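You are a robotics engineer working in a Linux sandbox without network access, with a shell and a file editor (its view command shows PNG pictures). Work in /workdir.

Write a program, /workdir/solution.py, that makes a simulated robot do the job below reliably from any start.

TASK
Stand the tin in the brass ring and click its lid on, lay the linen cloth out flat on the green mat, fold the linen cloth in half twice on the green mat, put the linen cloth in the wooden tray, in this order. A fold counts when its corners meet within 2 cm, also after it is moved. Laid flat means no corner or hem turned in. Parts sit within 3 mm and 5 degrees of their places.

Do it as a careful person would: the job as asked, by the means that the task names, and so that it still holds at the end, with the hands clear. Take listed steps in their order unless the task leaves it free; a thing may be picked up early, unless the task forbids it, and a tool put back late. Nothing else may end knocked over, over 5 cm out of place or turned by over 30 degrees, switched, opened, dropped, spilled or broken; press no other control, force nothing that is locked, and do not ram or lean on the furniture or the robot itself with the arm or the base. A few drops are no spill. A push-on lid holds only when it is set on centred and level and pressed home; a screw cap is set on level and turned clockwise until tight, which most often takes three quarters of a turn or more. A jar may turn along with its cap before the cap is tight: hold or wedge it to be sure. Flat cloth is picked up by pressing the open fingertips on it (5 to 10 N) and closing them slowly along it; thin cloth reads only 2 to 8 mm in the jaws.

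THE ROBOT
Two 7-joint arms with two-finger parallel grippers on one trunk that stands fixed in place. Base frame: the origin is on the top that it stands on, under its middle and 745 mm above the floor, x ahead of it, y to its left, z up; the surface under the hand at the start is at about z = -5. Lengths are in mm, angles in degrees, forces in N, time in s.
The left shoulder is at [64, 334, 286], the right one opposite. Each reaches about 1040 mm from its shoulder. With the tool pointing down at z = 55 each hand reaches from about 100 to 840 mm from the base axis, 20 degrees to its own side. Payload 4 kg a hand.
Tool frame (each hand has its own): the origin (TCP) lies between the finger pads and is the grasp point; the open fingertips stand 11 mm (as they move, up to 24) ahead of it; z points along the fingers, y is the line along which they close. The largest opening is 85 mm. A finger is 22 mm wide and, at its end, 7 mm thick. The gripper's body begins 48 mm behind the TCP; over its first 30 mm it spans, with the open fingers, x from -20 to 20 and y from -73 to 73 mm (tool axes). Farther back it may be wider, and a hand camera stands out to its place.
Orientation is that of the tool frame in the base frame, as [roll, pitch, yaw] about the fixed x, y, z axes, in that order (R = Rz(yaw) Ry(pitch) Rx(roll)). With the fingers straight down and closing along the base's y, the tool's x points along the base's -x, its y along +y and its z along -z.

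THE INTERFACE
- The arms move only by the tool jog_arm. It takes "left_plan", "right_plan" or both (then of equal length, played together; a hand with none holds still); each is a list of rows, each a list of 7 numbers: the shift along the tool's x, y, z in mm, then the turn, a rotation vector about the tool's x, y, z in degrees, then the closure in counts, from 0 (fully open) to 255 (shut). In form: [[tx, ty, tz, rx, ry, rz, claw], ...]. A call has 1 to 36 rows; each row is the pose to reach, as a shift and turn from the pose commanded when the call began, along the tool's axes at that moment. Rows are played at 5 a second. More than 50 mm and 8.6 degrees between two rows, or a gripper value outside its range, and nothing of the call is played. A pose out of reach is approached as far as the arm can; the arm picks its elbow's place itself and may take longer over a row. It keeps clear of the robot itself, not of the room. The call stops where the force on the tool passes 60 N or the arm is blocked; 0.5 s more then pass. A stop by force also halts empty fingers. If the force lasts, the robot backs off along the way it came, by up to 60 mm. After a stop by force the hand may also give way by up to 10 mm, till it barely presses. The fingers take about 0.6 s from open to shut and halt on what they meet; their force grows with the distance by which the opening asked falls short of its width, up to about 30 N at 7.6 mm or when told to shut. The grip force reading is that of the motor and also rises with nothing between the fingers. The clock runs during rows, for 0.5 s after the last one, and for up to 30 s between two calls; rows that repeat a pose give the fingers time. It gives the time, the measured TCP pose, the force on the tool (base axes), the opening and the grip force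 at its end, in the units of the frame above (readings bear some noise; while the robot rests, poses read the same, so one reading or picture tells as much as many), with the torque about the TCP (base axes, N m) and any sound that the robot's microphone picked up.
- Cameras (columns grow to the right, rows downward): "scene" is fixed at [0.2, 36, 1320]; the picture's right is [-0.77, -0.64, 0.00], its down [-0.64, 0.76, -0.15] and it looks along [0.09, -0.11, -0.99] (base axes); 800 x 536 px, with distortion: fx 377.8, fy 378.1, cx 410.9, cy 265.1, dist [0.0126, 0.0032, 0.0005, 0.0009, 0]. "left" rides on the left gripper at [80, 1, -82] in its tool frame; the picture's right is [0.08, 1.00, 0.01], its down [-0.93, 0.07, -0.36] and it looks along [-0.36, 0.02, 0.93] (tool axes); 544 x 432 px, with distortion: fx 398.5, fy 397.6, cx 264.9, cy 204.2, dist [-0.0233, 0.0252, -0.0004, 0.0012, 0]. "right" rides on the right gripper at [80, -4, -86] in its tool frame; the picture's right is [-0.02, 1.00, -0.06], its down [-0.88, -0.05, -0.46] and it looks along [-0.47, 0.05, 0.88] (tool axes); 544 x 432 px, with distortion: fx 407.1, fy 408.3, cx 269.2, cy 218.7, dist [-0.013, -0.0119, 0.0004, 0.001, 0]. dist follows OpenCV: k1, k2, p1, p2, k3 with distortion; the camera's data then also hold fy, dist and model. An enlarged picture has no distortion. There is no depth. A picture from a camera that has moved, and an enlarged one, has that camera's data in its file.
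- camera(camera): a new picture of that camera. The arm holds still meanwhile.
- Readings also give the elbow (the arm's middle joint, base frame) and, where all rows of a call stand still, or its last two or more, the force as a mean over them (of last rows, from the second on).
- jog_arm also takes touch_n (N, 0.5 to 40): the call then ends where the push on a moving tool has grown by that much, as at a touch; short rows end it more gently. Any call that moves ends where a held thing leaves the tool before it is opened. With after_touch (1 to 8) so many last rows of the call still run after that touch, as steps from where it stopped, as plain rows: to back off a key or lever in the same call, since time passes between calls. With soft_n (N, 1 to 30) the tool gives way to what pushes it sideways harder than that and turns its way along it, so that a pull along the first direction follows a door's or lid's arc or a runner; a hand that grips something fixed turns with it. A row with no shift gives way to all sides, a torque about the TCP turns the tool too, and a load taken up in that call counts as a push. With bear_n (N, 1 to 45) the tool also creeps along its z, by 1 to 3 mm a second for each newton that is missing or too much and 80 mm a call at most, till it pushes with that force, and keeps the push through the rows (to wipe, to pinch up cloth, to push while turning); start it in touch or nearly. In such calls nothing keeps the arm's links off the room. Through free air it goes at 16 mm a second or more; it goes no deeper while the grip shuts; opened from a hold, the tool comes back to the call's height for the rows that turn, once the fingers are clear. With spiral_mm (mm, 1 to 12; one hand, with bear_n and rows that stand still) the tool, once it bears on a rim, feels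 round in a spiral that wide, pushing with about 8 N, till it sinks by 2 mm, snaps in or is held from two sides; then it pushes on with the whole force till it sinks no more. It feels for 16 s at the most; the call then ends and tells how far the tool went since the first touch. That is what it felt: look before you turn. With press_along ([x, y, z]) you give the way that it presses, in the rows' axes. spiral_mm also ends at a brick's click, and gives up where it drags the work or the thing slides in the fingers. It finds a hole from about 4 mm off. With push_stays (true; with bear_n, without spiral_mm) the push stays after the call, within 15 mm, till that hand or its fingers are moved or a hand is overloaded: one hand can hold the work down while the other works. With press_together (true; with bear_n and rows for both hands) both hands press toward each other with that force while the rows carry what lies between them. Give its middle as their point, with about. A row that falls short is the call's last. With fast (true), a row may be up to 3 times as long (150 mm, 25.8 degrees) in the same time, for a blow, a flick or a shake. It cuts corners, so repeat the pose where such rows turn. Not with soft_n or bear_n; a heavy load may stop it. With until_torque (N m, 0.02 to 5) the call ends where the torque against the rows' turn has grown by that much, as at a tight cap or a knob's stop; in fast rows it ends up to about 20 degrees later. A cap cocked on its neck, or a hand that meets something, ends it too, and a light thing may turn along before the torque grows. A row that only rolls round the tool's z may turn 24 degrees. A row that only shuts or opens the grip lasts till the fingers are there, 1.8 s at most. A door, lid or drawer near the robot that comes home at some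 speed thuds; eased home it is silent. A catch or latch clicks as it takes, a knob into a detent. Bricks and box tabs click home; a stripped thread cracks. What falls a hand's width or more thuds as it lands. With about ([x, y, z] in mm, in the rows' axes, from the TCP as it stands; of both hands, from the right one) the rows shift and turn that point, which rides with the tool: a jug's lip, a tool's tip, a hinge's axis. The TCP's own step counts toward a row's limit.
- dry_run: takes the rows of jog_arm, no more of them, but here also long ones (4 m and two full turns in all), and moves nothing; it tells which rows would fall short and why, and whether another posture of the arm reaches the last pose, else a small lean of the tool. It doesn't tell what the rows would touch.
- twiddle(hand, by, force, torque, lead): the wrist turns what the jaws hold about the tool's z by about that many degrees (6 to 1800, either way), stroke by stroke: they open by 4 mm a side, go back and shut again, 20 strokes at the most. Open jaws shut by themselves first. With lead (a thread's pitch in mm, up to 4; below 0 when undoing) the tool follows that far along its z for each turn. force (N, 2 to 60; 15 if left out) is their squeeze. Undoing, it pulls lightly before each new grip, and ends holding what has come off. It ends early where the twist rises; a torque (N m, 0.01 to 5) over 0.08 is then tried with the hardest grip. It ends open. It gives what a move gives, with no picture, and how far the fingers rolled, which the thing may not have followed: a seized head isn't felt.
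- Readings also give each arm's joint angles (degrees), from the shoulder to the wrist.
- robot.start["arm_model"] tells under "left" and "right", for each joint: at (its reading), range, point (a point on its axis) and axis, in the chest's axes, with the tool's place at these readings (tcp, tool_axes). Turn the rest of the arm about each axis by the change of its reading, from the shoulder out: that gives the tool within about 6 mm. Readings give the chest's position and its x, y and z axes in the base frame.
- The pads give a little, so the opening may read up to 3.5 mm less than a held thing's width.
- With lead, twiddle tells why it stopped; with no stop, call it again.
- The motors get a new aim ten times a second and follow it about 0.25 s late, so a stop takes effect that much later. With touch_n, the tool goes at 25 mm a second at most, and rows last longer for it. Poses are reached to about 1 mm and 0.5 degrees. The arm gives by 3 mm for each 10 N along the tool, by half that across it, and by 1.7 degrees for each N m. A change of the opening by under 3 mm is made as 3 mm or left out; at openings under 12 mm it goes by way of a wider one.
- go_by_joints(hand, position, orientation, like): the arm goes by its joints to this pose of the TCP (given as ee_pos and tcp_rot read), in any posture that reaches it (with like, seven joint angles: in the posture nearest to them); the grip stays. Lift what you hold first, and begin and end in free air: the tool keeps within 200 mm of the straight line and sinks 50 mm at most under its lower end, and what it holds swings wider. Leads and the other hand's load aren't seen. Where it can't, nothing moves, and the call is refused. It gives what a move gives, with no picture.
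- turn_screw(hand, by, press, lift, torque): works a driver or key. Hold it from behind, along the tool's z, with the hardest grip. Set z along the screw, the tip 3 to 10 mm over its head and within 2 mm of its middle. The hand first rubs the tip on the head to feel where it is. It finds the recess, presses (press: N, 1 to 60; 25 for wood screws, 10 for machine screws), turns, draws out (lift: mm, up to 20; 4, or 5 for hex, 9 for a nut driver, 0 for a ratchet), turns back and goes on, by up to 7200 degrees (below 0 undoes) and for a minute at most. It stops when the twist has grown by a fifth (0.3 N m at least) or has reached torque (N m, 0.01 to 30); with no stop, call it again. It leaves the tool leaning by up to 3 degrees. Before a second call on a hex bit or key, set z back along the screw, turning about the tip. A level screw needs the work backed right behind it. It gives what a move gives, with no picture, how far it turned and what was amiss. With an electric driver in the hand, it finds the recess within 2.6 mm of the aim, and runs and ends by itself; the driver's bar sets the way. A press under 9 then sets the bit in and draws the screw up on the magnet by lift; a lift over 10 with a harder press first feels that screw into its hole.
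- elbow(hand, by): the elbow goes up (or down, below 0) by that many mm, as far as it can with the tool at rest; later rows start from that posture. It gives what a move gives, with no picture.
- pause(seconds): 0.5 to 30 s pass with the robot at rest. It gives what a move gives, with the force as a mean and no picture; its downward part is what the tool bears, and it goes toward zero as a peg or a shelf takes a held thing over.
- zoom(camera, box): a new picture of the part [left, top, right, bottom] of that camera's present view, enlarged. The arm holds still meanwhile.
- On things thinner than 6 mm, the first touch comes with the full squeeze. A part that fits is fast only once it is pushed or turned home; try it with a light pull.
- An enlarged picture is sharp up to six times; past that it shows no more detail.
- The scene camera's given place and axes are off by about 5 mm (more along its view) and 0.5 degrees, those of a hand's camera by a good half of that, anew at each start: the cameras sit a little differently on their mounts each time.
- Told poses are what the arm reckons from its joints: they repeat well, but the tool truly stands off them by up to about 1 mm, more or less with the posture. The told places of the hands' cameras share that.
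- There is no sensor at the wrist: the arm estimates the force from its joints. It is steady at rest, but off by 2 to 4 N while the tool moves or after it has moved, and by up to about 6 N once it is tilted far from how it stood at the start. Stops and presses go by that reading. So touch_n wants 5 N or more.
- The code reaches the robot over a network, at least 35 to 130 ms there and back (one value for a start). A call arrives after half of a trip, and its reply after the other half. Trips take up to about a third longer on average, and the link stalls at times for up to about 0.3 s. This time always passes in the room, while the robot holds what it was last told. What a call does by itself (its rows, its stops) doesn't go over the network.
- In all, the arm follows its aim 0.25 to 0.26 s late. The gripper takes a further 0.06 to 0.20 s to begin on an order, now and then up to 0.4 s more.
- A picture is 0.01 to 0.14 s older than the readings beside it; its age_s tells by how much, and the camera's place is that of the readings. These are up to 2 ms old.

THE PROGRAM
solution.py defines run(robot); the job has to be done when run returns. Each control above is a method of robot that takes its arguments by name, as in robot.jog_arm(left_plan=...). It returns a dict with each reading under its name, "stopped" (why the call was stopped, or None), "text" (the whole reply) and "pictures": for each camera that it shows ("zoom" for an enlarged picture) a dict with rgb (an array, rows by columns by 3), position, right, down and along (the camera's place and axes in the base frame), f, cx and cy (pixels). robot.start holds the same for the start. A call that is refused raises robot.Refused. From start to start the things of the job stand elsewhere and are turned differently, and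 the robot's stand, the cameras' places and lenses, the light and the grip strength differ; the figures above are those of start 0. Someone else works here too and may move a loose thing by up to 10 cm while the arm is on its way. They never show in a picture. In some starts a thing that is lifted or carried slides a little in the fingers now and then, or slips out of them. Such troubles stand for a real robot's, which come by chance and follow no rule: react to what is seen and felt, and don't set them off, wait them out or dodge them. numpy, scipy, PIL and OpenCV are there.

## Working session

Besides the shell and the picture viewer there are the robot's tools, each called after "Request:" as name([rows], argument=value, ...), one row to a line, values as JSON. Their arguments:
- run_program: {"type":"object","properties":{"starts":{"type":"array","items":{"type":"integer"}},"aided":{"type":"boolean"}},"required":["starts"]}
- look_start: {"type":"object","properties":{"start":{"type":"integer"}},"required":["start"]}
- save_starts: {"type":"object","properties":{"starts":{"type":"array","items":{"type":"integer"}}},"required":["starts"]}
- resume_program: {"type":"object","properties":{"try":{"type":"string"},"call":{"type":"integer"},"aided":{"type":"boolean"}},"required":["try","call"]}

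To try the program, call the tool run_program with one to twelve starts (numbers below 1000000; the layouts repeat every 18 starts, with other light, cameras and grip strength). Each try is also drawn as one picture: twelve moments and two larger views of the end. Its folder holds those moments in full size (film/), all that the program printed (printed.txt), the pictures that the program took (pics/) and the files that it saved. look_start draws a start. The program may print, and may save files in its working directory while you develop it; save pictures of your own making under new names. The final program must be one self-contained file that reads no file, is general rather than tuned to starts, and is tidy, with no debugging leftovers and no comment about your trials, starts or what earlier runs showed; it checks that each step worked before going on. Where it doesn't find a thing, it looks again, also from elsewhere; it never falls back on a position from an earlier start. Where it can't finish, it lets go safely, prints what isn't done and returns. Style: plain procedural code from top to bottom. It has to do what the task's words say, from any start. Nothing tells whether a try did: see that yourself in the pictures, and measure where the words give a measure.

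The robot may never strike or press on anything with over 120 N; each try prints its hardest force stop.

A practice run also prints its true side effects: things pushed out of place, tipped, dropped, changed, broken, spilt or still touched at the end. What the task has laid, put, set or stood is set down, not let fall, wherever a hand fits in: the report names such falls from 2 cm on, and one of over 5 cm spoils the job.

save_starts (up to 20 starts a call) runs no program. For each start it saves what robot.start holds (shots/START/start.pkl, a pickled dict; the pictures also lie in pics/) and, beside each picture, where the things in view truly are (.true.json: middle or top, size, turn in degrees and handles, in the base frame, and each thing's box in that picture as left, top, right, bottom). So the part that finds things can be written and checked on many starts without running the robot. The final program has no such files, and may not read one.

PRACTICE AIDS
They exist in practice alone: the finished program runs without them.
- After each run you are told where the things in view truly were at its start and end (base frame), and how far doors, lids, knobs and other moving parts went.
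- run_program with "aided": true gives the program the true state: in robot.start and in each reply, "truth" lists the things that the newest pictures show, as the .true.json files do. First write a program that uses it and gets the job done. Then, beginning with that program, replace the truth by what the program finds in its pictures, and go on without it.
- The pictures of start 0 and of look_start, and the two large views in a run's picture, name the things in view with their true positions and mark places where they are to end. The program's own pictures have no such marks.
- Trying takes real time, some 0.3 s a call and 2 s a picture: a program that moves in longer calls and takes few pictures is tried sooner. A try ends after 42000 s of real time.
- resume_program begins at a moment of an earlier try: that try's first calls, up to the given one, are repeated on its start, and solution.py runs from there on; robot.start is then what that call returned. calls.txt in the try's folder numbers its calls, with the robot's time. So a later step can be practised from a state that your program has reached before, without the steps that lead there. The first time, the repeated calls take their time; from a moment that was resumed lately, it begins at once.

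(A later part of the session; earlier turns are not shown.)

```bash
cd /workdir && cat src/b_vision.py
```

```text
# ---------------------------------------------------------------- pictures

def reframed(picture, origin, axes):
    """The picture with its camera's place and axes carried out of the frame given."""
    turned = {key: axes @ picture[key] for key in ('right', 'down', 'along')}
    return dict(picture, position=origin + axes @ picture['position'], **turned)


def with_mount_error(shot, error):
    """A hand camera's picture, with the camera shifted and turned on its bracket."""
    axes = tool_axes(shot['pose'])
    turn = Rotation.from_rotvec(axes @ error[3:], degrees=True).as_matrix()
    return reframed(shot, shot['position'] + axes @ error[:3] - turn @ shot['position'], turn)


def snap(hand='right'):
    """A new picture from a hand's camera."""
    reply = S['robot'].camera(camera=hand)
    shot = with_mount_error(dict(reply['pictures'][hand], pose=pose(hand)), S['mount error'] * (hand == 'right'))
    log_shot(shot, reply)
    return shot


def view_pose(xy, height, yaw):
    """A pose of the right hand whose camera looks at xy from about straight above, or None."""
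    mount = S['mount']
    ray = unit(mount['along'] - .12 * mount['down'])
    q = np.array([0, 0, 0, yaw, 0, 0, 0.])
    aim = tool_axes(q) @ ray
    upright = -unit(aim[:2]) * np.degrees(np.arccos(-aim[2]))
    for slant in (0, 4, -4, 8, -8, 12, -12, 16, -16, 20, -20, 25, -25, 30):
        q[4:6] = upright + unit(xy - FOOT['right']) * slant
        aim = tool_axes(q) @ ray
        q[:3] = lifted(xy, S['z0']) + aim * height / aim[2] - tool_axes(q) @ mount['position']
        if in_reach('right', q):
            return q
    return None


def look_at(xy, height, turn=0):
    """Take the right hand's camera over xy, its picture's top toward the mat's front, and take a picture."""
    for extra in (0, -20, 20, -45, 45, -90):
        q = view_pose(xy, height, heading(-S['v']) % 360 + turn + extra)
        if q is not None:
            if length((pose('right') - q)[:6]) > 3 or S['claw']['right']:
                jump('right', q)
            return snap()
    raise GiveUp('the camera cannot be taken to where it has to look')


def project(picture, points):
    d = np.asarray(points, float) - picture['position']
    depth = np.maximum(d @ picture['along'], 1)
    x, y = d @ picture['right'] / depth, d @ picture['down'] / depth
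    if picture.get('dist') is not None:
        k1, k2, p1, p2, k3 = picture['dist']
        r = np.minimum(x * x + y * y, 3)
        grown = 1 + k1 * r + k2 * r * r + k3 * r ** 3
        x, y = x * grown + 2 * p1 * x * y + p2 * (r + 2 * x * x), y * grown + p1 * (r + 2 * y * y) + 2 * p2 * x * y
    return np.stack([picture['cx'] + picture['f'] * x, picture['cy'] + picture.get('fy', picture['f']) * y], -1)


def sample(picture, xy, z):
    """The logarithm of the colours at a 2D array of points on a level plane, and which of them are in view."""
    pixels = np.float32(project(picture, lifted(xy, z)))
    seen = ((pixels > 1) & (pixels < np.array(picture['rgb'].shape[1::-1]) - 2)).all(-1)
    rgb = cv2.remap(np.float32(picture['rgb']), pixels, None, cv2.INTER_LINEAR, borderMode=cv2.BORDER_REPLICATE)
    return np.log(rgb + 8), seen


def shadow(picture, points, z):
    """Where points appear on the level plane z."""
    eye, points = np.asarray(picture['position']), np.asarray(points, float)
    return (eye + (points - eye) * ((eye[2] - z) / np.maximum(eye[2] - points[..., 2], 20))[..., None])[..., :2]


def covered(view, points):
    """The cells of a plan view inside the convex hull of these points."""
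    cells = np.clip((np.asarray(points) - view['grid'][0, 0]) / view['step'], -9000, 9000)
    mask = np.zeros(view['seen'].shape, np.uint8)
    return cv2.fillConvexPoly(mask, cv2.convexHull(np.int32(np.round(cells))), 1) > 0


def cells(view, points):
    ij = np.int32(np.round((np.asarray(points) - view['grid'][0, 0]) / view['step']))
    ij = np.clip(ij, 0, len(view['grid']) - 1)
    return ij[..., 1], ij[..., 0]


def plan_view(picture, middle, half, z, step=1):
    """The picture redrawn as seen from straight above, with its own hand's fingers counted as not seen."""
    ticks = np.arange(-half, half + 1, step, dtype=float)
    grid = np.stack(np.meshgrid(ticks, ticks), -1) + middle
    colour, seen = sample(picture, grid, z)
    view = dict(picture=picture, grid=grid, step=step, z=z, colour=blur(colour, .8), seen=seen)
    if 'pose' in picture:
        q = picture['pose']
        for side in (-1, 1):
            finger = np.array([[x, side * y, d] for x in (-15, 15) for y in (39, 66) for d in (-50, 14)])
            view['seen'] &= ~covered(view, shadow(picture, q[:3] + finger @ tool_axes(q).T, z))
    return view


def blur(image, sigma):
    return cv2.GaussianBlur(np.float32(image), (0, 0), sigma)


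def grown(mask, by):
    """The mask widened by so many cells, or narrowed if that is below zero."""
    if by < 0:
        return ~grown(~mask, -by)
    return cv2.distanceTransform(np.uint8(~mask), cv2.DIST_L2, 5) <= by


def largest(mask):
    count, labels, stats, _ = cv2.connectedComponentsWithStats(np.uint8(mask))
    return labels == 1 + np.argmax(stats[1:, cv2.CC_STAT_AREA]) if count > 1 else mask


def outline(view, mask):
    """The outline of a mask, anticlockwise, with a point at every step."""
    points = max(cv2.findContours(np.uint8(mask), cv2.RETR_EXTERNAL, cv2.CHAIN_APPROX_NONE)[0], key=len)[:, 0]
    if cv2.contourArea(points, True) < 0:
        points = points[::-1]
    points = ndimage.gaussian_filter1d(np.float64(points), 1.2, axis=0, mode='wrap')
    points = np.vstack([points, points[:1]])
    run = np.r_[0, np.cumsum(np.linalg.norm(np.diff(points, axis=0), axis=1))]
    even = np.stack([np.interp(np.arange(run[-1]), run, points[:, k]) for k in (0, 1)], -1)
    return view['grid'][0, 0] + even * view['step']


def fit_rectangle(points, angles, slack):
    """The rectangle whose sides run through most outline points: (middle, angle, size, share of points on it)."""
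    middle, best = (points.min(0) + points.max(0)) / 2, None
    for angle in angles:
        sides, share = [], 0
        for normal in way(angle + np.array([0, 180, 90, 270])):
            reach = (points - middle) @ normal
            votes = ndimage.gaussian_filter1d(np.float64(np.bincount(np.int32(reach[reach > 10] + .5))), slack,
                                              mode='constant')
            sides.append(np.argmax(votes))
            share += votes.max() * 2.5 * slack / len(points)
        if best is None or share > best[3]:
            shift = way(angle) * (sides[0] - sides[1]) / 2 + way(angle + 90) * (sides[2] - sides[3]) / 2
            best = middle + shift, angle, np.array([sides[0] + sides[1], sides[2] + sides[3]], float), share
    return best


def corners_of(middle, angle, size):
    halves = np.array([[1, 1], [-1, 1], [-1, -1], [1, -1]]) * size / 2
    return middle + halves @ way(np.array([angle, angle + 90]))


# ---------------------------------------------------------------- the mat, the tray and the round things

GREEN, RED = np.float32([-.65, 1, -.35]), np.float32([.85, -2.1, 1.25])

MAT_SIZE = np.array([960, 680])
TRAY_FLOOR, TRAY_RIM, TRAY_WALL = 6, 24, 6.5

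# For each round thing: the usual height of its top over the mat and the mix of colours in which it stands out.
ROUND = {'ring': (18, [-1, 2, 0]), 'tin': (36, [0, 1, 0]), 'lid': (18, RED), 'lid on the tin': (40, RED)}


def find_round(name, picture):
    """Where a round thing appears at its usual height: (xy, radius), or None."""
    height, mix = ROUND[name]
    z = S['z0'] + height
    middle = shadow(picture, picture['position'] + picture['along'] * 100, z)
    view = plan_view(picture, middle, int(min(.9 * (picture['position'][2] - z), 380)), z, 1.5)
    image = view['colour'] @ np.float32(mix)

    def around(radius):
        return np.array([np.roll(image, -np.int32(np.round(d[::-1] * radius / 1.5)), (0, 1))
                         for d in way(np.arange(0, 360, 22.5))])

    best = 0
    inside = grown(view['seen'], -20)
    for radius in (27, 29.5, 32, 34.5) if name == 'ring' else (24.5, 27, 29.5):
        if name == 'ring':
            steps = around(radius) - np.maximum(around(radius - 6), around(radius + 6))
        else:
            steps = (np.minimum(around(radius - 5), around(radius - 9) + .2)
                     - np.maximum(around(radius + 5), around(radius + 13)))
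        score = np.sort(steps, 0)[2:7].mean(0) * inside
        if score.max() > best:
            best, xy, found = score.max(), view['grid'][np.unravel_index(score.argmax(), score.shape)], radius
    log('    round', name, round(float(best), 2))
    kind = name.split()[0]
    S['clearest'][kind] = max(best, S['clearest'].get(kind, 0))
    return fit_circle(name, picture, xy, found) if best > np.clip(.55 * S['clearest'][kind], .1, .18) else None


def fit_circle(name, picture, xy, radius):
    """Fit the ring's bright top, the tin's rim or the circle that is printed on the lid."""
    rays = way(np.arange(0, 360, 5.))
    share, sigma, order = {'ring': (1, 25, 2), 'tin': (1, 7, 1)}.get(name, (.85, 7, 2))
    radius *= share
    for span in (4, .8):
        radii = radius + np.arange(-18, 18, .1)
        colour, _ = sample(picture, xy + rays[:, None] * radii[:, None], S['z0'] + ROUND[name][0])
        profile = colour @ ROUND['ring'][1] if name == 'ring' else colour[..., 1]
        answer = -ndimage.gaussian_filter1d(profile - profile.mean(), sigma, axis=1, order=order, truncate=5)
        answer = np.sqrt(np.maximum(answer, 0))
        ticks = np.linspace(-span, span, 17)
        trials = np.stack(np.meshgrid(ticks, ticks, ticks), -1).reshape(-1, 3)
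        columns = np.int32(180.5 + 10 * (trials[:, :2] @ rays.T + trials[:, 2:]))
        best = trials[answer[np.arange(len(rays)), columns].sum(1).argmax()]
        xy, radius = xy + best[:2], radius + best[2]
    return xy, radius / share


def find_mat(picture, share):
    """The direction of the green mat's long sides and the points of the mat that are in view, or None."""
    view = plan_view(picture, np.array([150., -50.]), 900, S['z0'], 3)
    green = view['colour'][..., 1] - view['colour'][..., 0]
    near = view['seen'] & (np.linalg.norm(view['grid'] - [150, -50], axis=-1) < 200)
    mat, rest = np.percentile(green[near], 60), np.percentile(green[view['seen']], 45)
    glaring = view['colour'][..., 0] > np.log(252)
    mask = grown(grown(view['seen'] & ~glaring & (green > rest + share * (mat - rest)), -4), 4)
    mask &= largest(grown(mask, 12))
    if mat - rest < .08 or mask.sum() * view['step'] ** 2 < 150000:
        return None
    angle = fit_rectangle(outline(view, grown(grown(mask, 20), -20)), np.arange(0, 90, .5), 4)[1]
    points = view['grid'][mask]
    angle = max(angle, angle + 90, key=lambda a: np.std(points @ way(a)))
    size = np.ptp(np.percentile(points @ way(np.array([angle, angle + 90])).T, [.3, 99.7], axis=0), axis=0)
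    return (angle, points) if np.abs(size / MAT_SIZE - .98).max() < .07 else None


def find_mat_edge(picture, point, outward):
    """The exact line of one of the mat's edges near a guess: a point on it and its outward direction."""
    along, out = np.arange(-260, 261, 4.)[:, None, None], np.arange(-45, 46.)
    best = -1
    for angle in heading(outward) + np.arange(-2, 2.1, .25):
        colour, seen = sample(picture, point + along * way(angle + 90) + out[:, None] * way(angle), S['z0'])
        drop = -ndimage.gaussian_filter1d(colour[..., 1] - colour[..., 0], 1.5, axis=1, order=1)
        drop = (np.clip(drop, -.1, .1) * seen).sum(0)
        if drop.max() > best:
            best, line = drop.max(), (point + out[drop.argmax()] * way(angle), way(angle))
    return line


def find_tray(picture, ring):
    """The rectangle of the tray's rim: the patch of wood in which the ring stands."""
    view = plan_view(picture, ring, 340, S['z0'] + TRAY_RIM)
    tint = view['colour'] @ np.float32([[1, 0], [-1, 1], [0, -1]])
    away = np.linalg.norm(view['grid'] - ring, axis=-1)
    wood = np.median(tint[(away > 40) & (away < 60)], axis=0)
    mask = view['seen'] & (np.linalg.norm((tint - wood) * [1, .6], axis=-1) < .16)
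    mask |= view['seen'] & (tint[..., 0] > wood[0])
    mask = largest(grown(grown(ndimage.binary_fill_holes(grown(mask, 2) | (away < 38)), -52), 50))
    if mask.sum() < 30000:
        return None
    middle, angle, size, share = fit_rectangle(outline(view, mask), np.arange(0, 90, .5), 1.5)
    if size[0] < size[1]:
        angle, size = angle + 90, size[::-1]
    if way(angle) @ (middle - ring) < 0:
        angle += 180
    log('    tray', middle.round(), angle, size, round(share, 2), round(size[0] / 2 - way(angle) @ (middle - ring)))
    ring_to_end = size[0] / 2 - way(angle) @ (middle - ring)
    return (middle, angle, size) if 30 < ring_to_end < 56 and 1.2 < size[0] / size[1] < 1.42 else None
```

```bash
cd /workdir && cat src/c_tin.py
```

```text
# ---------------------------------------------------------------- getting to know the table

def survey_mat():
    """Find the mat with the scene camera and feel for its height."""
    park('left')
    for aside in (0, 25, -25):
        picture = S['robot'].camera(camera='scene')['pictures']['scene']
        found = find_mat(picture, .6) or find_mat(picture, .8) or find_mat(picture, .4)
        if found:
            break
        jump('right', np.array([*FOOT['right'] + way(aside) * 460, 300, 180 + aside, 0, 0, 0]))
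    else:
        raise GiveUp('the green mat was not found')
    angle, points = found
    S['v'] = way(wrap(angle + 90, 180))
    S['u'] = way(heading(S['v']) + 90)
    S['back'], S['front'] = np.percentile(points @ S['v'], [.3, 99.7])
    S['end'], S['far end'] = np.percentile(points @ S['u'], [.3, 99.7])
    bare = spot(S['end'] + 300, -200)
    q = tip_pose(bare, 0, middle_yaw('right', bare), 0)
    jump('right', changed(q, height=150))
    move('right', changed(q, rise=40), changed(q, rise=22), step=25)
    if not touch_down('right', q, beyond=25):
        raise GiveUp('the mat was not felt')
    S['z0'] = pose('right')[2] - tip_ahead(0)
    log('mat', heading(S['u']), S['front'], S['end'], S['z0'])


def search(name, guesses):
    """Look for a round thing at the places given, and then all over the table's reachable part."""
    elsewhere = [spot(S['end'] + along, out) for along in (-50, 250, -250) for out in (-130, -380)]
    for xy in list(guesses) + elsewhere:
        found = find_round(name, look_at(xy, 420))
        if found is not None:
            return found[0]
    raise GiveUp('the %s was not found' % name)


def locate(name, guess):
    """The middle and the radius of a round thing, measured from close above it."""
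    for _ in range(4):
        found = find_round(name, look_at(guess, 230))
        if found is not None and length(found[0] - guess) < 15:
            log('  at', name, *found); log_truth('wax tin', 'tin lid')
            return found
        guess = search(name, [guess]) if found is None else found[0]
    raise GiveUp('the %s could not be made out' % name)


def calibrate_camera():
    """Find how the right hand's camera sits on its bracket from views of the ring and the lid from several sides."""
    for _ in range(3):
        ring = search('ring', [])
        sights = []
        for height, turn, aside in ((520, 0, 80), (230, 0, 60), (230, -90, 0), (230, -180, 60), (420, -180, 80)):
            shot = look_at(ring + S['u'] * aside, height, turn)
            sights += [(shot, k, found[0]) for k, name in enumerate(('ring', 'lid'))
                       if (found := find_round(name, shot)) is not None]
        z = S['z0'] + ROUND['ring'][0]
        start = [np.median([xy for _, k, xy in sights if k == n] or [ring], axis=0) for n in (0, 1)]
        sights = [(shot, k, xy) for shot, k, xy in sights if length(xy - start[k]) < 25]

        def misfit(x):
            places = x[6:].reshape(2, 3)
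            off = [(project(with_mount_error(shot, x[:6]), places[k]) - project(shot, lifted(xy, z)))
                   * (shot['position'][2] - z) / shot['f'] / .5 for shot, k, xy in sights]
            return np.concatenate([*off, x[:3] / 3, x[3:6] / .3, (places[:, 2] - z) / 2])

        fit = least_squares(misfit, np.r_[np.zeros(6), lifted(start, z).ravel()], loss='soft_l1')
        fit = least_squares(misfit, fit.x, loss='cauchy', f_scale=2)
        log('calibration', len(sights), fit.x[:6].round(2).tolist(), fit.x[6:], fit.fun[:-8] / 2)
        if len(sights) >= 5 and np.percentile(np.abs(fit.fun), 90) < 4:
            S['mount error'] = fit.x[:6]
            break
    S['ring'] = ring


def survey_tray(mark):
    """Measure the tray and its large bay, going by the round thing that marks the ring's place."""
    for height, turn in ((420, 0), (460, -30), (380, -90), (420, 30), (500, 0)):
        shot = look_at(S['ring'] + S['u'] * 105, height, turn)
        ring = find_round(mark, shot)
        tray = None if ring is None else find_tray(shot, ring[0])
        if tray is not None:
            middle, angle, size = tray
            small_bay = 2 * (size[0] / 2 - way(angle) @ (middle - ring[0])) - TRAY_WALL
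            S['ring'], S['tray'] = ring[0], tray
            S['bay'] = middle + way(angle) * small_bay / 2, angle, size - [small_bay, 0] - 2 * TRAY_WALL
            log('bay', *S['bay'], truth('wooden tray', 'top'))
            return
        S['ring'] = search(mark, [S['ring']])
    raise GiveUp('the tray was not found')


def survey_edges():
    """Measure the mat's front edge and its end with the hand camera."""
    tray_end = (corners_of(*S['tray']) @ S['u']).max()
    edge, end = spot(tray_end + 200, 0), spot(S['end'], -450)
    edge, S['v'] = find_mat_edge(look_at(edge - S['v'] * 120, 480), edge, S['v'])
    S['u'] = way(heading(S['v']) + 90)
    end = find_mat_edge(look_at(end + S['v'] * 90, 480), end, -S['u'])[0]
    S['front'], S['end'] = edge @ S['v'], end @ S['u']
    log('mat', heading(S['u']), S['front'], S['end'], S['z0'])


def feel_table_edge():
    """Feel with the left hand how far the table reaches beyond the mat."""
    q = hold_pose('left', spot(S['work'], 62), -12, heading(S['u']) + 90)
    jump('left', changed(q, height=135))
    move('left', q)
    felt = move('left', changed(q, q[:2] - S['v'] * 70), step=2, touch_n=5)
    edge = tip_place(pose('left')) @ S['v'] - 11
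    move('left', q, changed(q, height=135))
    if not felt:
        raise GiveUp('the table\'s edge was not felt')
    log('NOTE edge %.0f' % (edge - S['front']))
    if edge < S['front'] + 5:
        S['front'] = edge - 11
    S['table edge'] = edge - S['front']


# ---------------------------------------------------------------- the tin and its lid

def tray_walls():
    """Points along the tray's walls and its divider."""
    points = []
    for box in (corners_of(*S['tray']), corners_of(*S['bay'])):
        points += [np.linspace(a, b, 60) for a, b in zip(box, np.roll(box, 1, 0))]
    return np.concatenate(points)


def plan_transfer(xy, radius, obstacles):
    """Poses to take a round thing and to hold it level over the ring, with room for the fingers at both."""
    gap = 2 * radius + 16
    options = []
    for tilt in range(-24, 25, 2):
        for end_yaw in S['tray'][1] + 180 * np.arange(-2, 3):
            ends = [tip_pose(S['ring'], height, end_yaw, 2 * radius, way(end_yaw) * tilt) for height in (15, 130)]
            if not all(in_reach('right', q) and posture('right', q)[3] > 28 for q in ends):
                continue
            for turn in range(-90, 91, 10):
                yaw = end_yaw + turn
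                if not all(in_reach('right', tip_pose(xy, height, yaw, gap, way(yaw) * tilt)) for height in (0, 130)):
                    continue
                off = np.abs((obstacles - xy) @ way(np.array([yaw, yaw + 90])).T) - [11, gap / 2 + 12]
                room = off.max(1).min()
                options.append((abs(tilt) + abs(turn) / 10 + 3 * max(6 - room, 0) + abs(end_yaw - 180) / 60,
                                yaw, end_yaw, tilt))
    if not options:
        raise GiveUp('the ring is out of reach')
    return (gap, *min(options)[1:])


def press(force, **options):
    q = pose('right')
    play({'right': [q] * 8}, bear_n=force, press_along=(tool_axes(q).T @ [0, 0, -1]).tolist(), **options)


def pick_round(name, xy, radius, plan, grip_height, floor):
    """Grip a round thing so high above its foot; where `floor` is None, feel for what it stands on."""
    gap, yaw, _, tilt = plan
    down = tip_pose(xy, floor or 0, yaw, gap, way(yaw) * tilt)
    jump('right', changed(down, rise=115, opening=85))
    move('right', changed(down, rise=55, opening=85))
    still = find_round(name, snap())
    if still is None or length(still[0] - xy) > 12:
        log('moved', still)
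        return False
    move('right', changed(down, rise=42), step=5)
    if floor is None:
        touch_down('right', down)
        floor = pose('right')[2] - down[2]
        if floor > TRAY_RIM + 2:
            return False
        height = max(min(floor, TRAY_FLOOR + 3) + grip_height, floor + 1.5)
    elif move('right', changed(down, rise=13), step=5, touch_n=12):
        return False
    else:
        height = floor + grip_height
    grip = tip_pose(xy, height, yaw, 2 * radius, way(yaw) * tilt)
    play({'right': [changed(grip, opening=w) for w in (gap, gap, 2 * radius + 6, 2 * radius, 2 * radius - 12)]})
    log_hand('gripped %.1f' % floor, 'right')
    return abs(opening('right') - 2 * radius) < 7


def seat_round(radius, plan, grip_height, seat):
    """Carry the held thing to the ring and set it down there. True if it went down to its seat."""
    _, _, yaw, tilt = plan
    home = changed(tip_pose(S['ring'], seat + grip_height, yaw, 2 * radius, way(yaw) * tilt), opening=2 * radius - 12)
    over = changed(home, rise=max(TRAY_RIM + 8 - seat, 16))
    up = changed('right', rise=over[2] - pose('right')[2])
    if move('right', up, up, over, over, changed(home, rise=16), step=20):
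        return False
    touch_down('right', home)
    log_hand('touched %.1f' % (pose('right')[2] - home[2]), 'right')
    if pose('right')[2] - home[2] > 4 and abs(opening('right') - 2 * radius) < 7:
        press(8, spiral_mm=7)
        log_hand('seated %.1f' % (pose('right')[2] - home[2]), 'right')
        S['ring'] = S['ring'] + (pose('right') - home)[:2]
    return pose('right')[2] - home[2] < 4 and abs(opening('right') - 2 * radius) < 7


def take_to_ring(name, xy, radius, obstacles, grip_height, seat):
    """Take a round thing to its seat in the ring. One that is there already is lifted and seated anew."""
    inside = length(xy - S['ring']) < 20
    obstacles = np.vstack([obstacles, *S['snags'], *([] if inside else circle(S['ring'], radius + 4, 0)[:, :2])])
    plan = plan_transfer(xy, radius, obstacles[np.linalg.norm(obstacles - xy, axis=1) > radius])
    log('take', name, *plan)
    picked = pick_round(name, xy, radius, plan, grip_height, seat if inside else None)
    if not picked:
        S['snags'].append(xy + way(plan[1] + 90) * (radius + 12))
    seated = picked and seat_round(radius, plan, grip_height, seat)
    if S['claw']['right'] > claw(plan[0]) + 1:
        play({'right': [changed('right', opening=w) for w in (2 * radius + 4, plan[0], plan[0])]})
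    return seated


def stand_tin_in_ring():
    xy, radius = locate('tin', search('tin', [S['tray'][0]]))
    for attempt in range(8):
        if length(xy - S['ring']) > 60:
            if attempt:
                survey_tray('ring')
            S['ring'] = locate('ring', S['ring'])[0]
        lid = search('lid', [S['tray'][0]])
        obstacles = np.vstack([tray_walls(), lid + way(np.arange(0, 360, 10)) * (radius + 2)])
        seated = take_to_ring('tin', xy, radius, obstacles, 15, TRAY_FLOOR)
        xy = locate('tin', S['ring'] if seated else xy)[0]
        if seated and length(xy - S['ring']) < 7:
            return
    raise GiveUp('the tin would not go into the ring')


def locate_lid(guess):
    """The lid as (name, middle, radius); the name tells whether it lies on the tin."""
    xy = search('lid', [guess])
    name = 'lid on the tin' if length(xy - S['ring']) < 20 else 'lid'
    return (name, *locate(name, xy))


def press_lid_home(xy, radius, seat):
    """Press on the lid's middle with the shut fingertips, harder and harder. True once it clicks."""
    _, _, yaw, tilt = plan_transfer(xy, radius, tray_walls())
    top = tip_pose(xy, seat + 11, yaw, 0, way(yaw) * tilt)
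    jump('right', changed(top, rise=80))
    move('right', changed(top, rise=18))
    touch_down('right', top)
    for force in (15, 30, 45):
        press(force)
        log_hand('pressed %.1f' % (pose('right')[2] - top[2]), 'right')
        if 'snap' in S['heard']:
            return True
    return False


def click_lid_on():
    S['heard'] = ''
    name, xy, radius = locate_lid(S['tray'][0])
    seat = TRAY_FLOOR + .79 * radius
    for attempt in range(8):
        if attempt and length(xy - S['ring']) > 60 and length(locate('tin', S['ring'])[0] - S['ring']) > 7:
            survey_tray('tin')
        seated = take_to_ring(name, xy, radius, tray_walls(), 1.5, seat)
        name, xy, _ = locate_lid(S['ring'])
        if seated and name == 'lid on the tin' and press_lid_home(xy, radius, seat):
            return
    raise GiveUp('the lid would not click on')
```

```bash
cd /workdir && cat src/d_clothsee.py
```

```text
# ---------------------------------------------------------------- seeing the cloth

def circle(middle, radius, z):
    return lifted(np.asarray(middle) + radius * way(np.arange(0, 360, 20)), z)


def open_mat(view):
    """The cells of a plan view in which nothing but the mat or the cloth can show."""
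    z0, picture = S['z0'], view['picture']
    free = covered(view, [spot(along, out) for along in (S['end'], S['far end']) for out in (0, S['back'] - S['front'])])
    tray = corners_of(*S['tray'])
    hiding = [[lifted(tray, z0), lifted(tray, z0 + TRAY_RIM + 2)],
              [circle([0, 0], 58, z0), circle([-60, 0], 58, z0), circle([10, 0], 62, z0 + 90), circle([-30, 0], 40, 350)]]
    hiding += [[circle(foot, 76, z0), circle(foot, 62, 330)] for foot in FOOT.values()]
    for body in hiding:
        free &= ~covered(view, shadow(picture, np.vstack(body), z0))
    return grown(free & view['seen'], -4)


def find_stripes(picture, middle):
    """Points on the cloth's blue stripes, wherever it lies, or None."""
    view = plan_view(picture, middle, 400, S['z0'] + 12)
    blue = blur(view['colour'][..., 2] - view['colour'][..., 0], 1)
    light = view['colour'][..., 2]
    thin = cv2.morphologyEx(blue, cv2.MORPH_TOPHAT, cv2.getStructuringElement(cv2.MORPH_ELLIPSE, (13, 13)))
    dark = cv2.morphologyEx(view['colour'][..., 0], cv2.MORPH_BLACKHAT, np.ones((13, 13)))
    stripes = grown(view['seen'], -8) & (thin > .04) & (dark > .04) & (light > np.median(light[view['seen']]) + .05)
    stripes &= cv2.morphologyEx(light, cv2.MORPH_BLACKHAT, np.ones((13, 13))) < 2 * thin
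    density = blur(stripes, 35)
    if density.max() < .02:
        return None
    labels = ndimage.label(grown(stripes & (blur(stripes, 5) > .12), 22))[0]
    return view['grid'][stripes & (labels == np.argmax(np.bincount(labels[stripes])[1:]) + 1)]


def mat_view(picture, earlier=None):
    """A plan view of the place of work. A further picture only fills in what the earlier view did not show."""
    view = plan_view(picture, spot(S['work'], -175), 400, S['z0'] + 2)
    view['free'] = open_mat(view)
    if earlier is not None:
        cast = np.median((earlier['colour'] - view['colour'])[earlier['free'] & view['free']], axis=0)
        view['colour'] = np.where(earlier['free'][..., None], earlier['colour'], view['colour'] + cast)
        view.update(picture=earlier['picture'], seen=view['seen'] | earlier['seen'], free=view['free'] | earlier['free'])
    return view


def find_cloth(view):
    """The cloth's shape where it lies on the open mat, or None."""
    free = view['free']
    green = blur(view['colour'] @ GREEN, .6)
    top = np.percentile(green[free], 90)
    values, cut = np.clip(green[free], top - .45, top), top - .12
    for _ in range(8):
        if not (values < cut).any():
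            return None
        cut = (np.median(values[values < cut]) + np.median(values[values >= cut])) / 2
    pale = grown(grown(free & (green < cut), -2), 2)
    core = largest(grown(pale, -7))
    if core.sum() < 3000:
        return None
    mask = ndimage.binary_fill_holes(largest(pale & grown(core, 30)))
    red = view['colour'][..., 0]
    if np.median(red[mask & ~grown(mask, -9)]) - np.median(red[free & grown(mask, 9) & ~mask]) < .2:
        return None
    edge = outline(view, mask)
    blue = blur(view['colour'][..., 2] - view['colour'][..., 0], 1.2)
    slope = (cv2.Sobel(blue, cv2.CV_32F, 1, 0) + 1j * cv2.Sobel(blue, cv2.CV_32F, 0, 1)) * grown(mask, -4)
    cloth = dict(view, mask=mask, edge=edge, hidden=~grown(free, -3)[cells(view, edge)],
                 middle=view['grid'][mask].mean(0), stripes=-slope ** 2)
    stripes = (blur(cloth['stripes'].real, 10) + 1j * blur(cloth['stripes'].imag, 10))[cells(view, edge)]
    along = (np.roll(edge, -10, 0) - np.roll(edge, 10, 0)) @ [1, 1j]
    cloth['with the weave'] = np.exp(-(wrap(np.degrees(np.angle(along) - np.angle(stripes) / 2), 90) / 12) ** 2 / 2)
    cloth['tips'] = find_tips(cloth)
    return cloth


def find_cloth_in_bay(picture):
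    """The cloth's outline against the wood of the tray's large bay, or None."""
    middle, angle, size = S['bay']
    view = plan_view(picture, middle, 170, S['z0'] + TRAY_FLOOR + 3)
    bay, blue = covered(view, corners_of(middle, angle, size + 4)) & view['seen'], view['colour'][..., 2]
    wood, linen = np.percentile(blue[bay], [12, 60])
    if linen - wood < .4:
        return None
    edge = outline(view, grown(grown(bay & (blue > .35 * wood + .65 * linen), -2), 2))
    return dict(view, edge=edge, hidden=~grown(bay, -2)[cells(view, edge)])


def fit_line(points):
    """A line through points: its middle, its direction and the points' mean distance from it."""
    middle = points.mean(0)
    _, spread, axes = np.linalg.svd(points - middle, full_matrices=False)
    return middle, axes[0] * np.sign(axes[0] @ (points[-1] - points[0]) + 1e-9), spread[1] / np.sqrt(len(points))


def crossing(first, second):
    return first[0] + first[1] * cross(second[0] - first[0], second[1]) / (cross(first[1], second[1]) + 1e-9)


def stripe_order(cloth, part):
    """How far the stripes in a part of the cloth all run the same way (0 to 1)."""
    return abs(cloth['stripes'][part].sum()) / (np.abs(cloth['stripes'][part]).sum() + 1e-9)


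def find_tips(cloth):
    """The points of the outline, each with a measure of how much it looks like one of the cloth's own corners."""
    edge, count = cloth['edge'], len(cloth['edge'])

    def bend(near, far):
        before, after = np.roll(edge, near, 0) - np.roll(edge, far, 0), np.roll(edge, -far, 0) - np.roll(edge, -near, 0)
        return np.degrees(np.arctan2(cross(before, after), (before * after).sum(1)))

    tips = []
    for i in np.flatnonzero((bend(0, 9) == ndimage.maximum_filter1d(bend(0, 9), 25, mode='wrap')) & (bend(3, 16) > 35)):
        if cloth['hidden'][(i + np.arange(-8, 9)) % count].any():
            continue
        sides = [fit_line(edge[(i + sign * np.arange(4, 34)) % count]) for sign in (1, -1)]
        angle = max((heading(sides[1][1]) - heading(sides[0][1]) + 60) % 360 - 60, 0)
        inner = edge[i] + way(heading(sides[0][1]) + angle / 2) * 12
        near = covered(cloth, circle(inner, 30, 0)[:, :2])
        order, weave = stripe_order(cloth, near), np.degrees(np.angle(cloth['stripes'][near].sum())) / 2
        skew = max(abs(wrap(heading(side[1]) - weave, 90)) for side in sides)
        blunt = length(crossing(*sides) - edge[i])
        faults = [(angle - 90) / 18, skew / 14, max(side[2] for side in sides) / 1.3, max(blunt - 2, 0) / 2.5, (1 - order) / .35]
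        tips.append(dict(index=i, at=edge[i], corner=float(np.exp(-np.square(faults).sum() / 2))))
    return tips


def four_sides(cloth):
    """The quadrangle that fits the outline: its corners, and how far the outline strays from its sides and each corner."""
    edge = cloth['edge']
    angle = cv2.minAreaRect(np.float32(edge))[2]
    ends = [np.argmax(edge @ way(angle + 45 + 90 * k)) for k in range(4)]
    runs = [edge[(a + np.arange(max((b - a) % len(edge), 20))) % len(edge)][6:-6] for a, b in zip(ends, np.roll(ends, -1))]
    lines = [fit_line(run) for run in runs]
    corners = np.array([crossing(lines[k - 1], lines[k]) for k in range(4)])
    wavy = max(np.abs(cross(run - line[0], line[1])).max() for run, line in zip(runs, lines))
    blunt = ((corners - edge[ends]) * way(angle + 45 + 90 * np.arange(4))).sum(1)
    return corners, wavy, blunt


def tips_of(cloth, corners):
    """The points of the outline that stand out farthest toward these corners."""
    return np.array([cloth['edge'][np.argmax(cloth['edge'] @ (corner - corners.mean(0)))] for corner in corners])


def side_lengths(corners):
    return np.linalg.norm(np.roll(corners, -1, 0) - corners, axis=1)


def hem_beyond(picture, point, outward, reach):
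    """How far beyond a point the cloth ends, going by the step in the blue light, in which its stripes hardly show."""
    along, out = np.arange(-12, 13.)[:, None, None], np.arange(-reach, reach, .5)
    colour, seen = sample(picture, point + along * way(heading(outward) + 90) + out[:, None] * outward, S['z0'] + 2)
    return out[(ndimage.gaussian_filter1d(colour[..., 2], 3, axis=1, order=1) * seen).sum(0).argmin()]


def look_at_cloth(aim, height):
    """The cloth on the mat as seen from above, or None. If a part of it is out of view, look there too."""
    park('left')
    log_tag('cloth')
    cloth = None
    for _ in range(3):
        cloth = find_cloth(mat_view(look_at(aim, height), cloth))
        if cloth is None:
            break
        unseen = ~grown(cloth['seen'], -9)[cells(cloth, cloth['edge'])]
        if not unseen.any():
            break
        aim = aim + unit(cloth['edge'][unseen].mean(0) - aim) * 80
    log_cloth(cloth)
    return cloth
```

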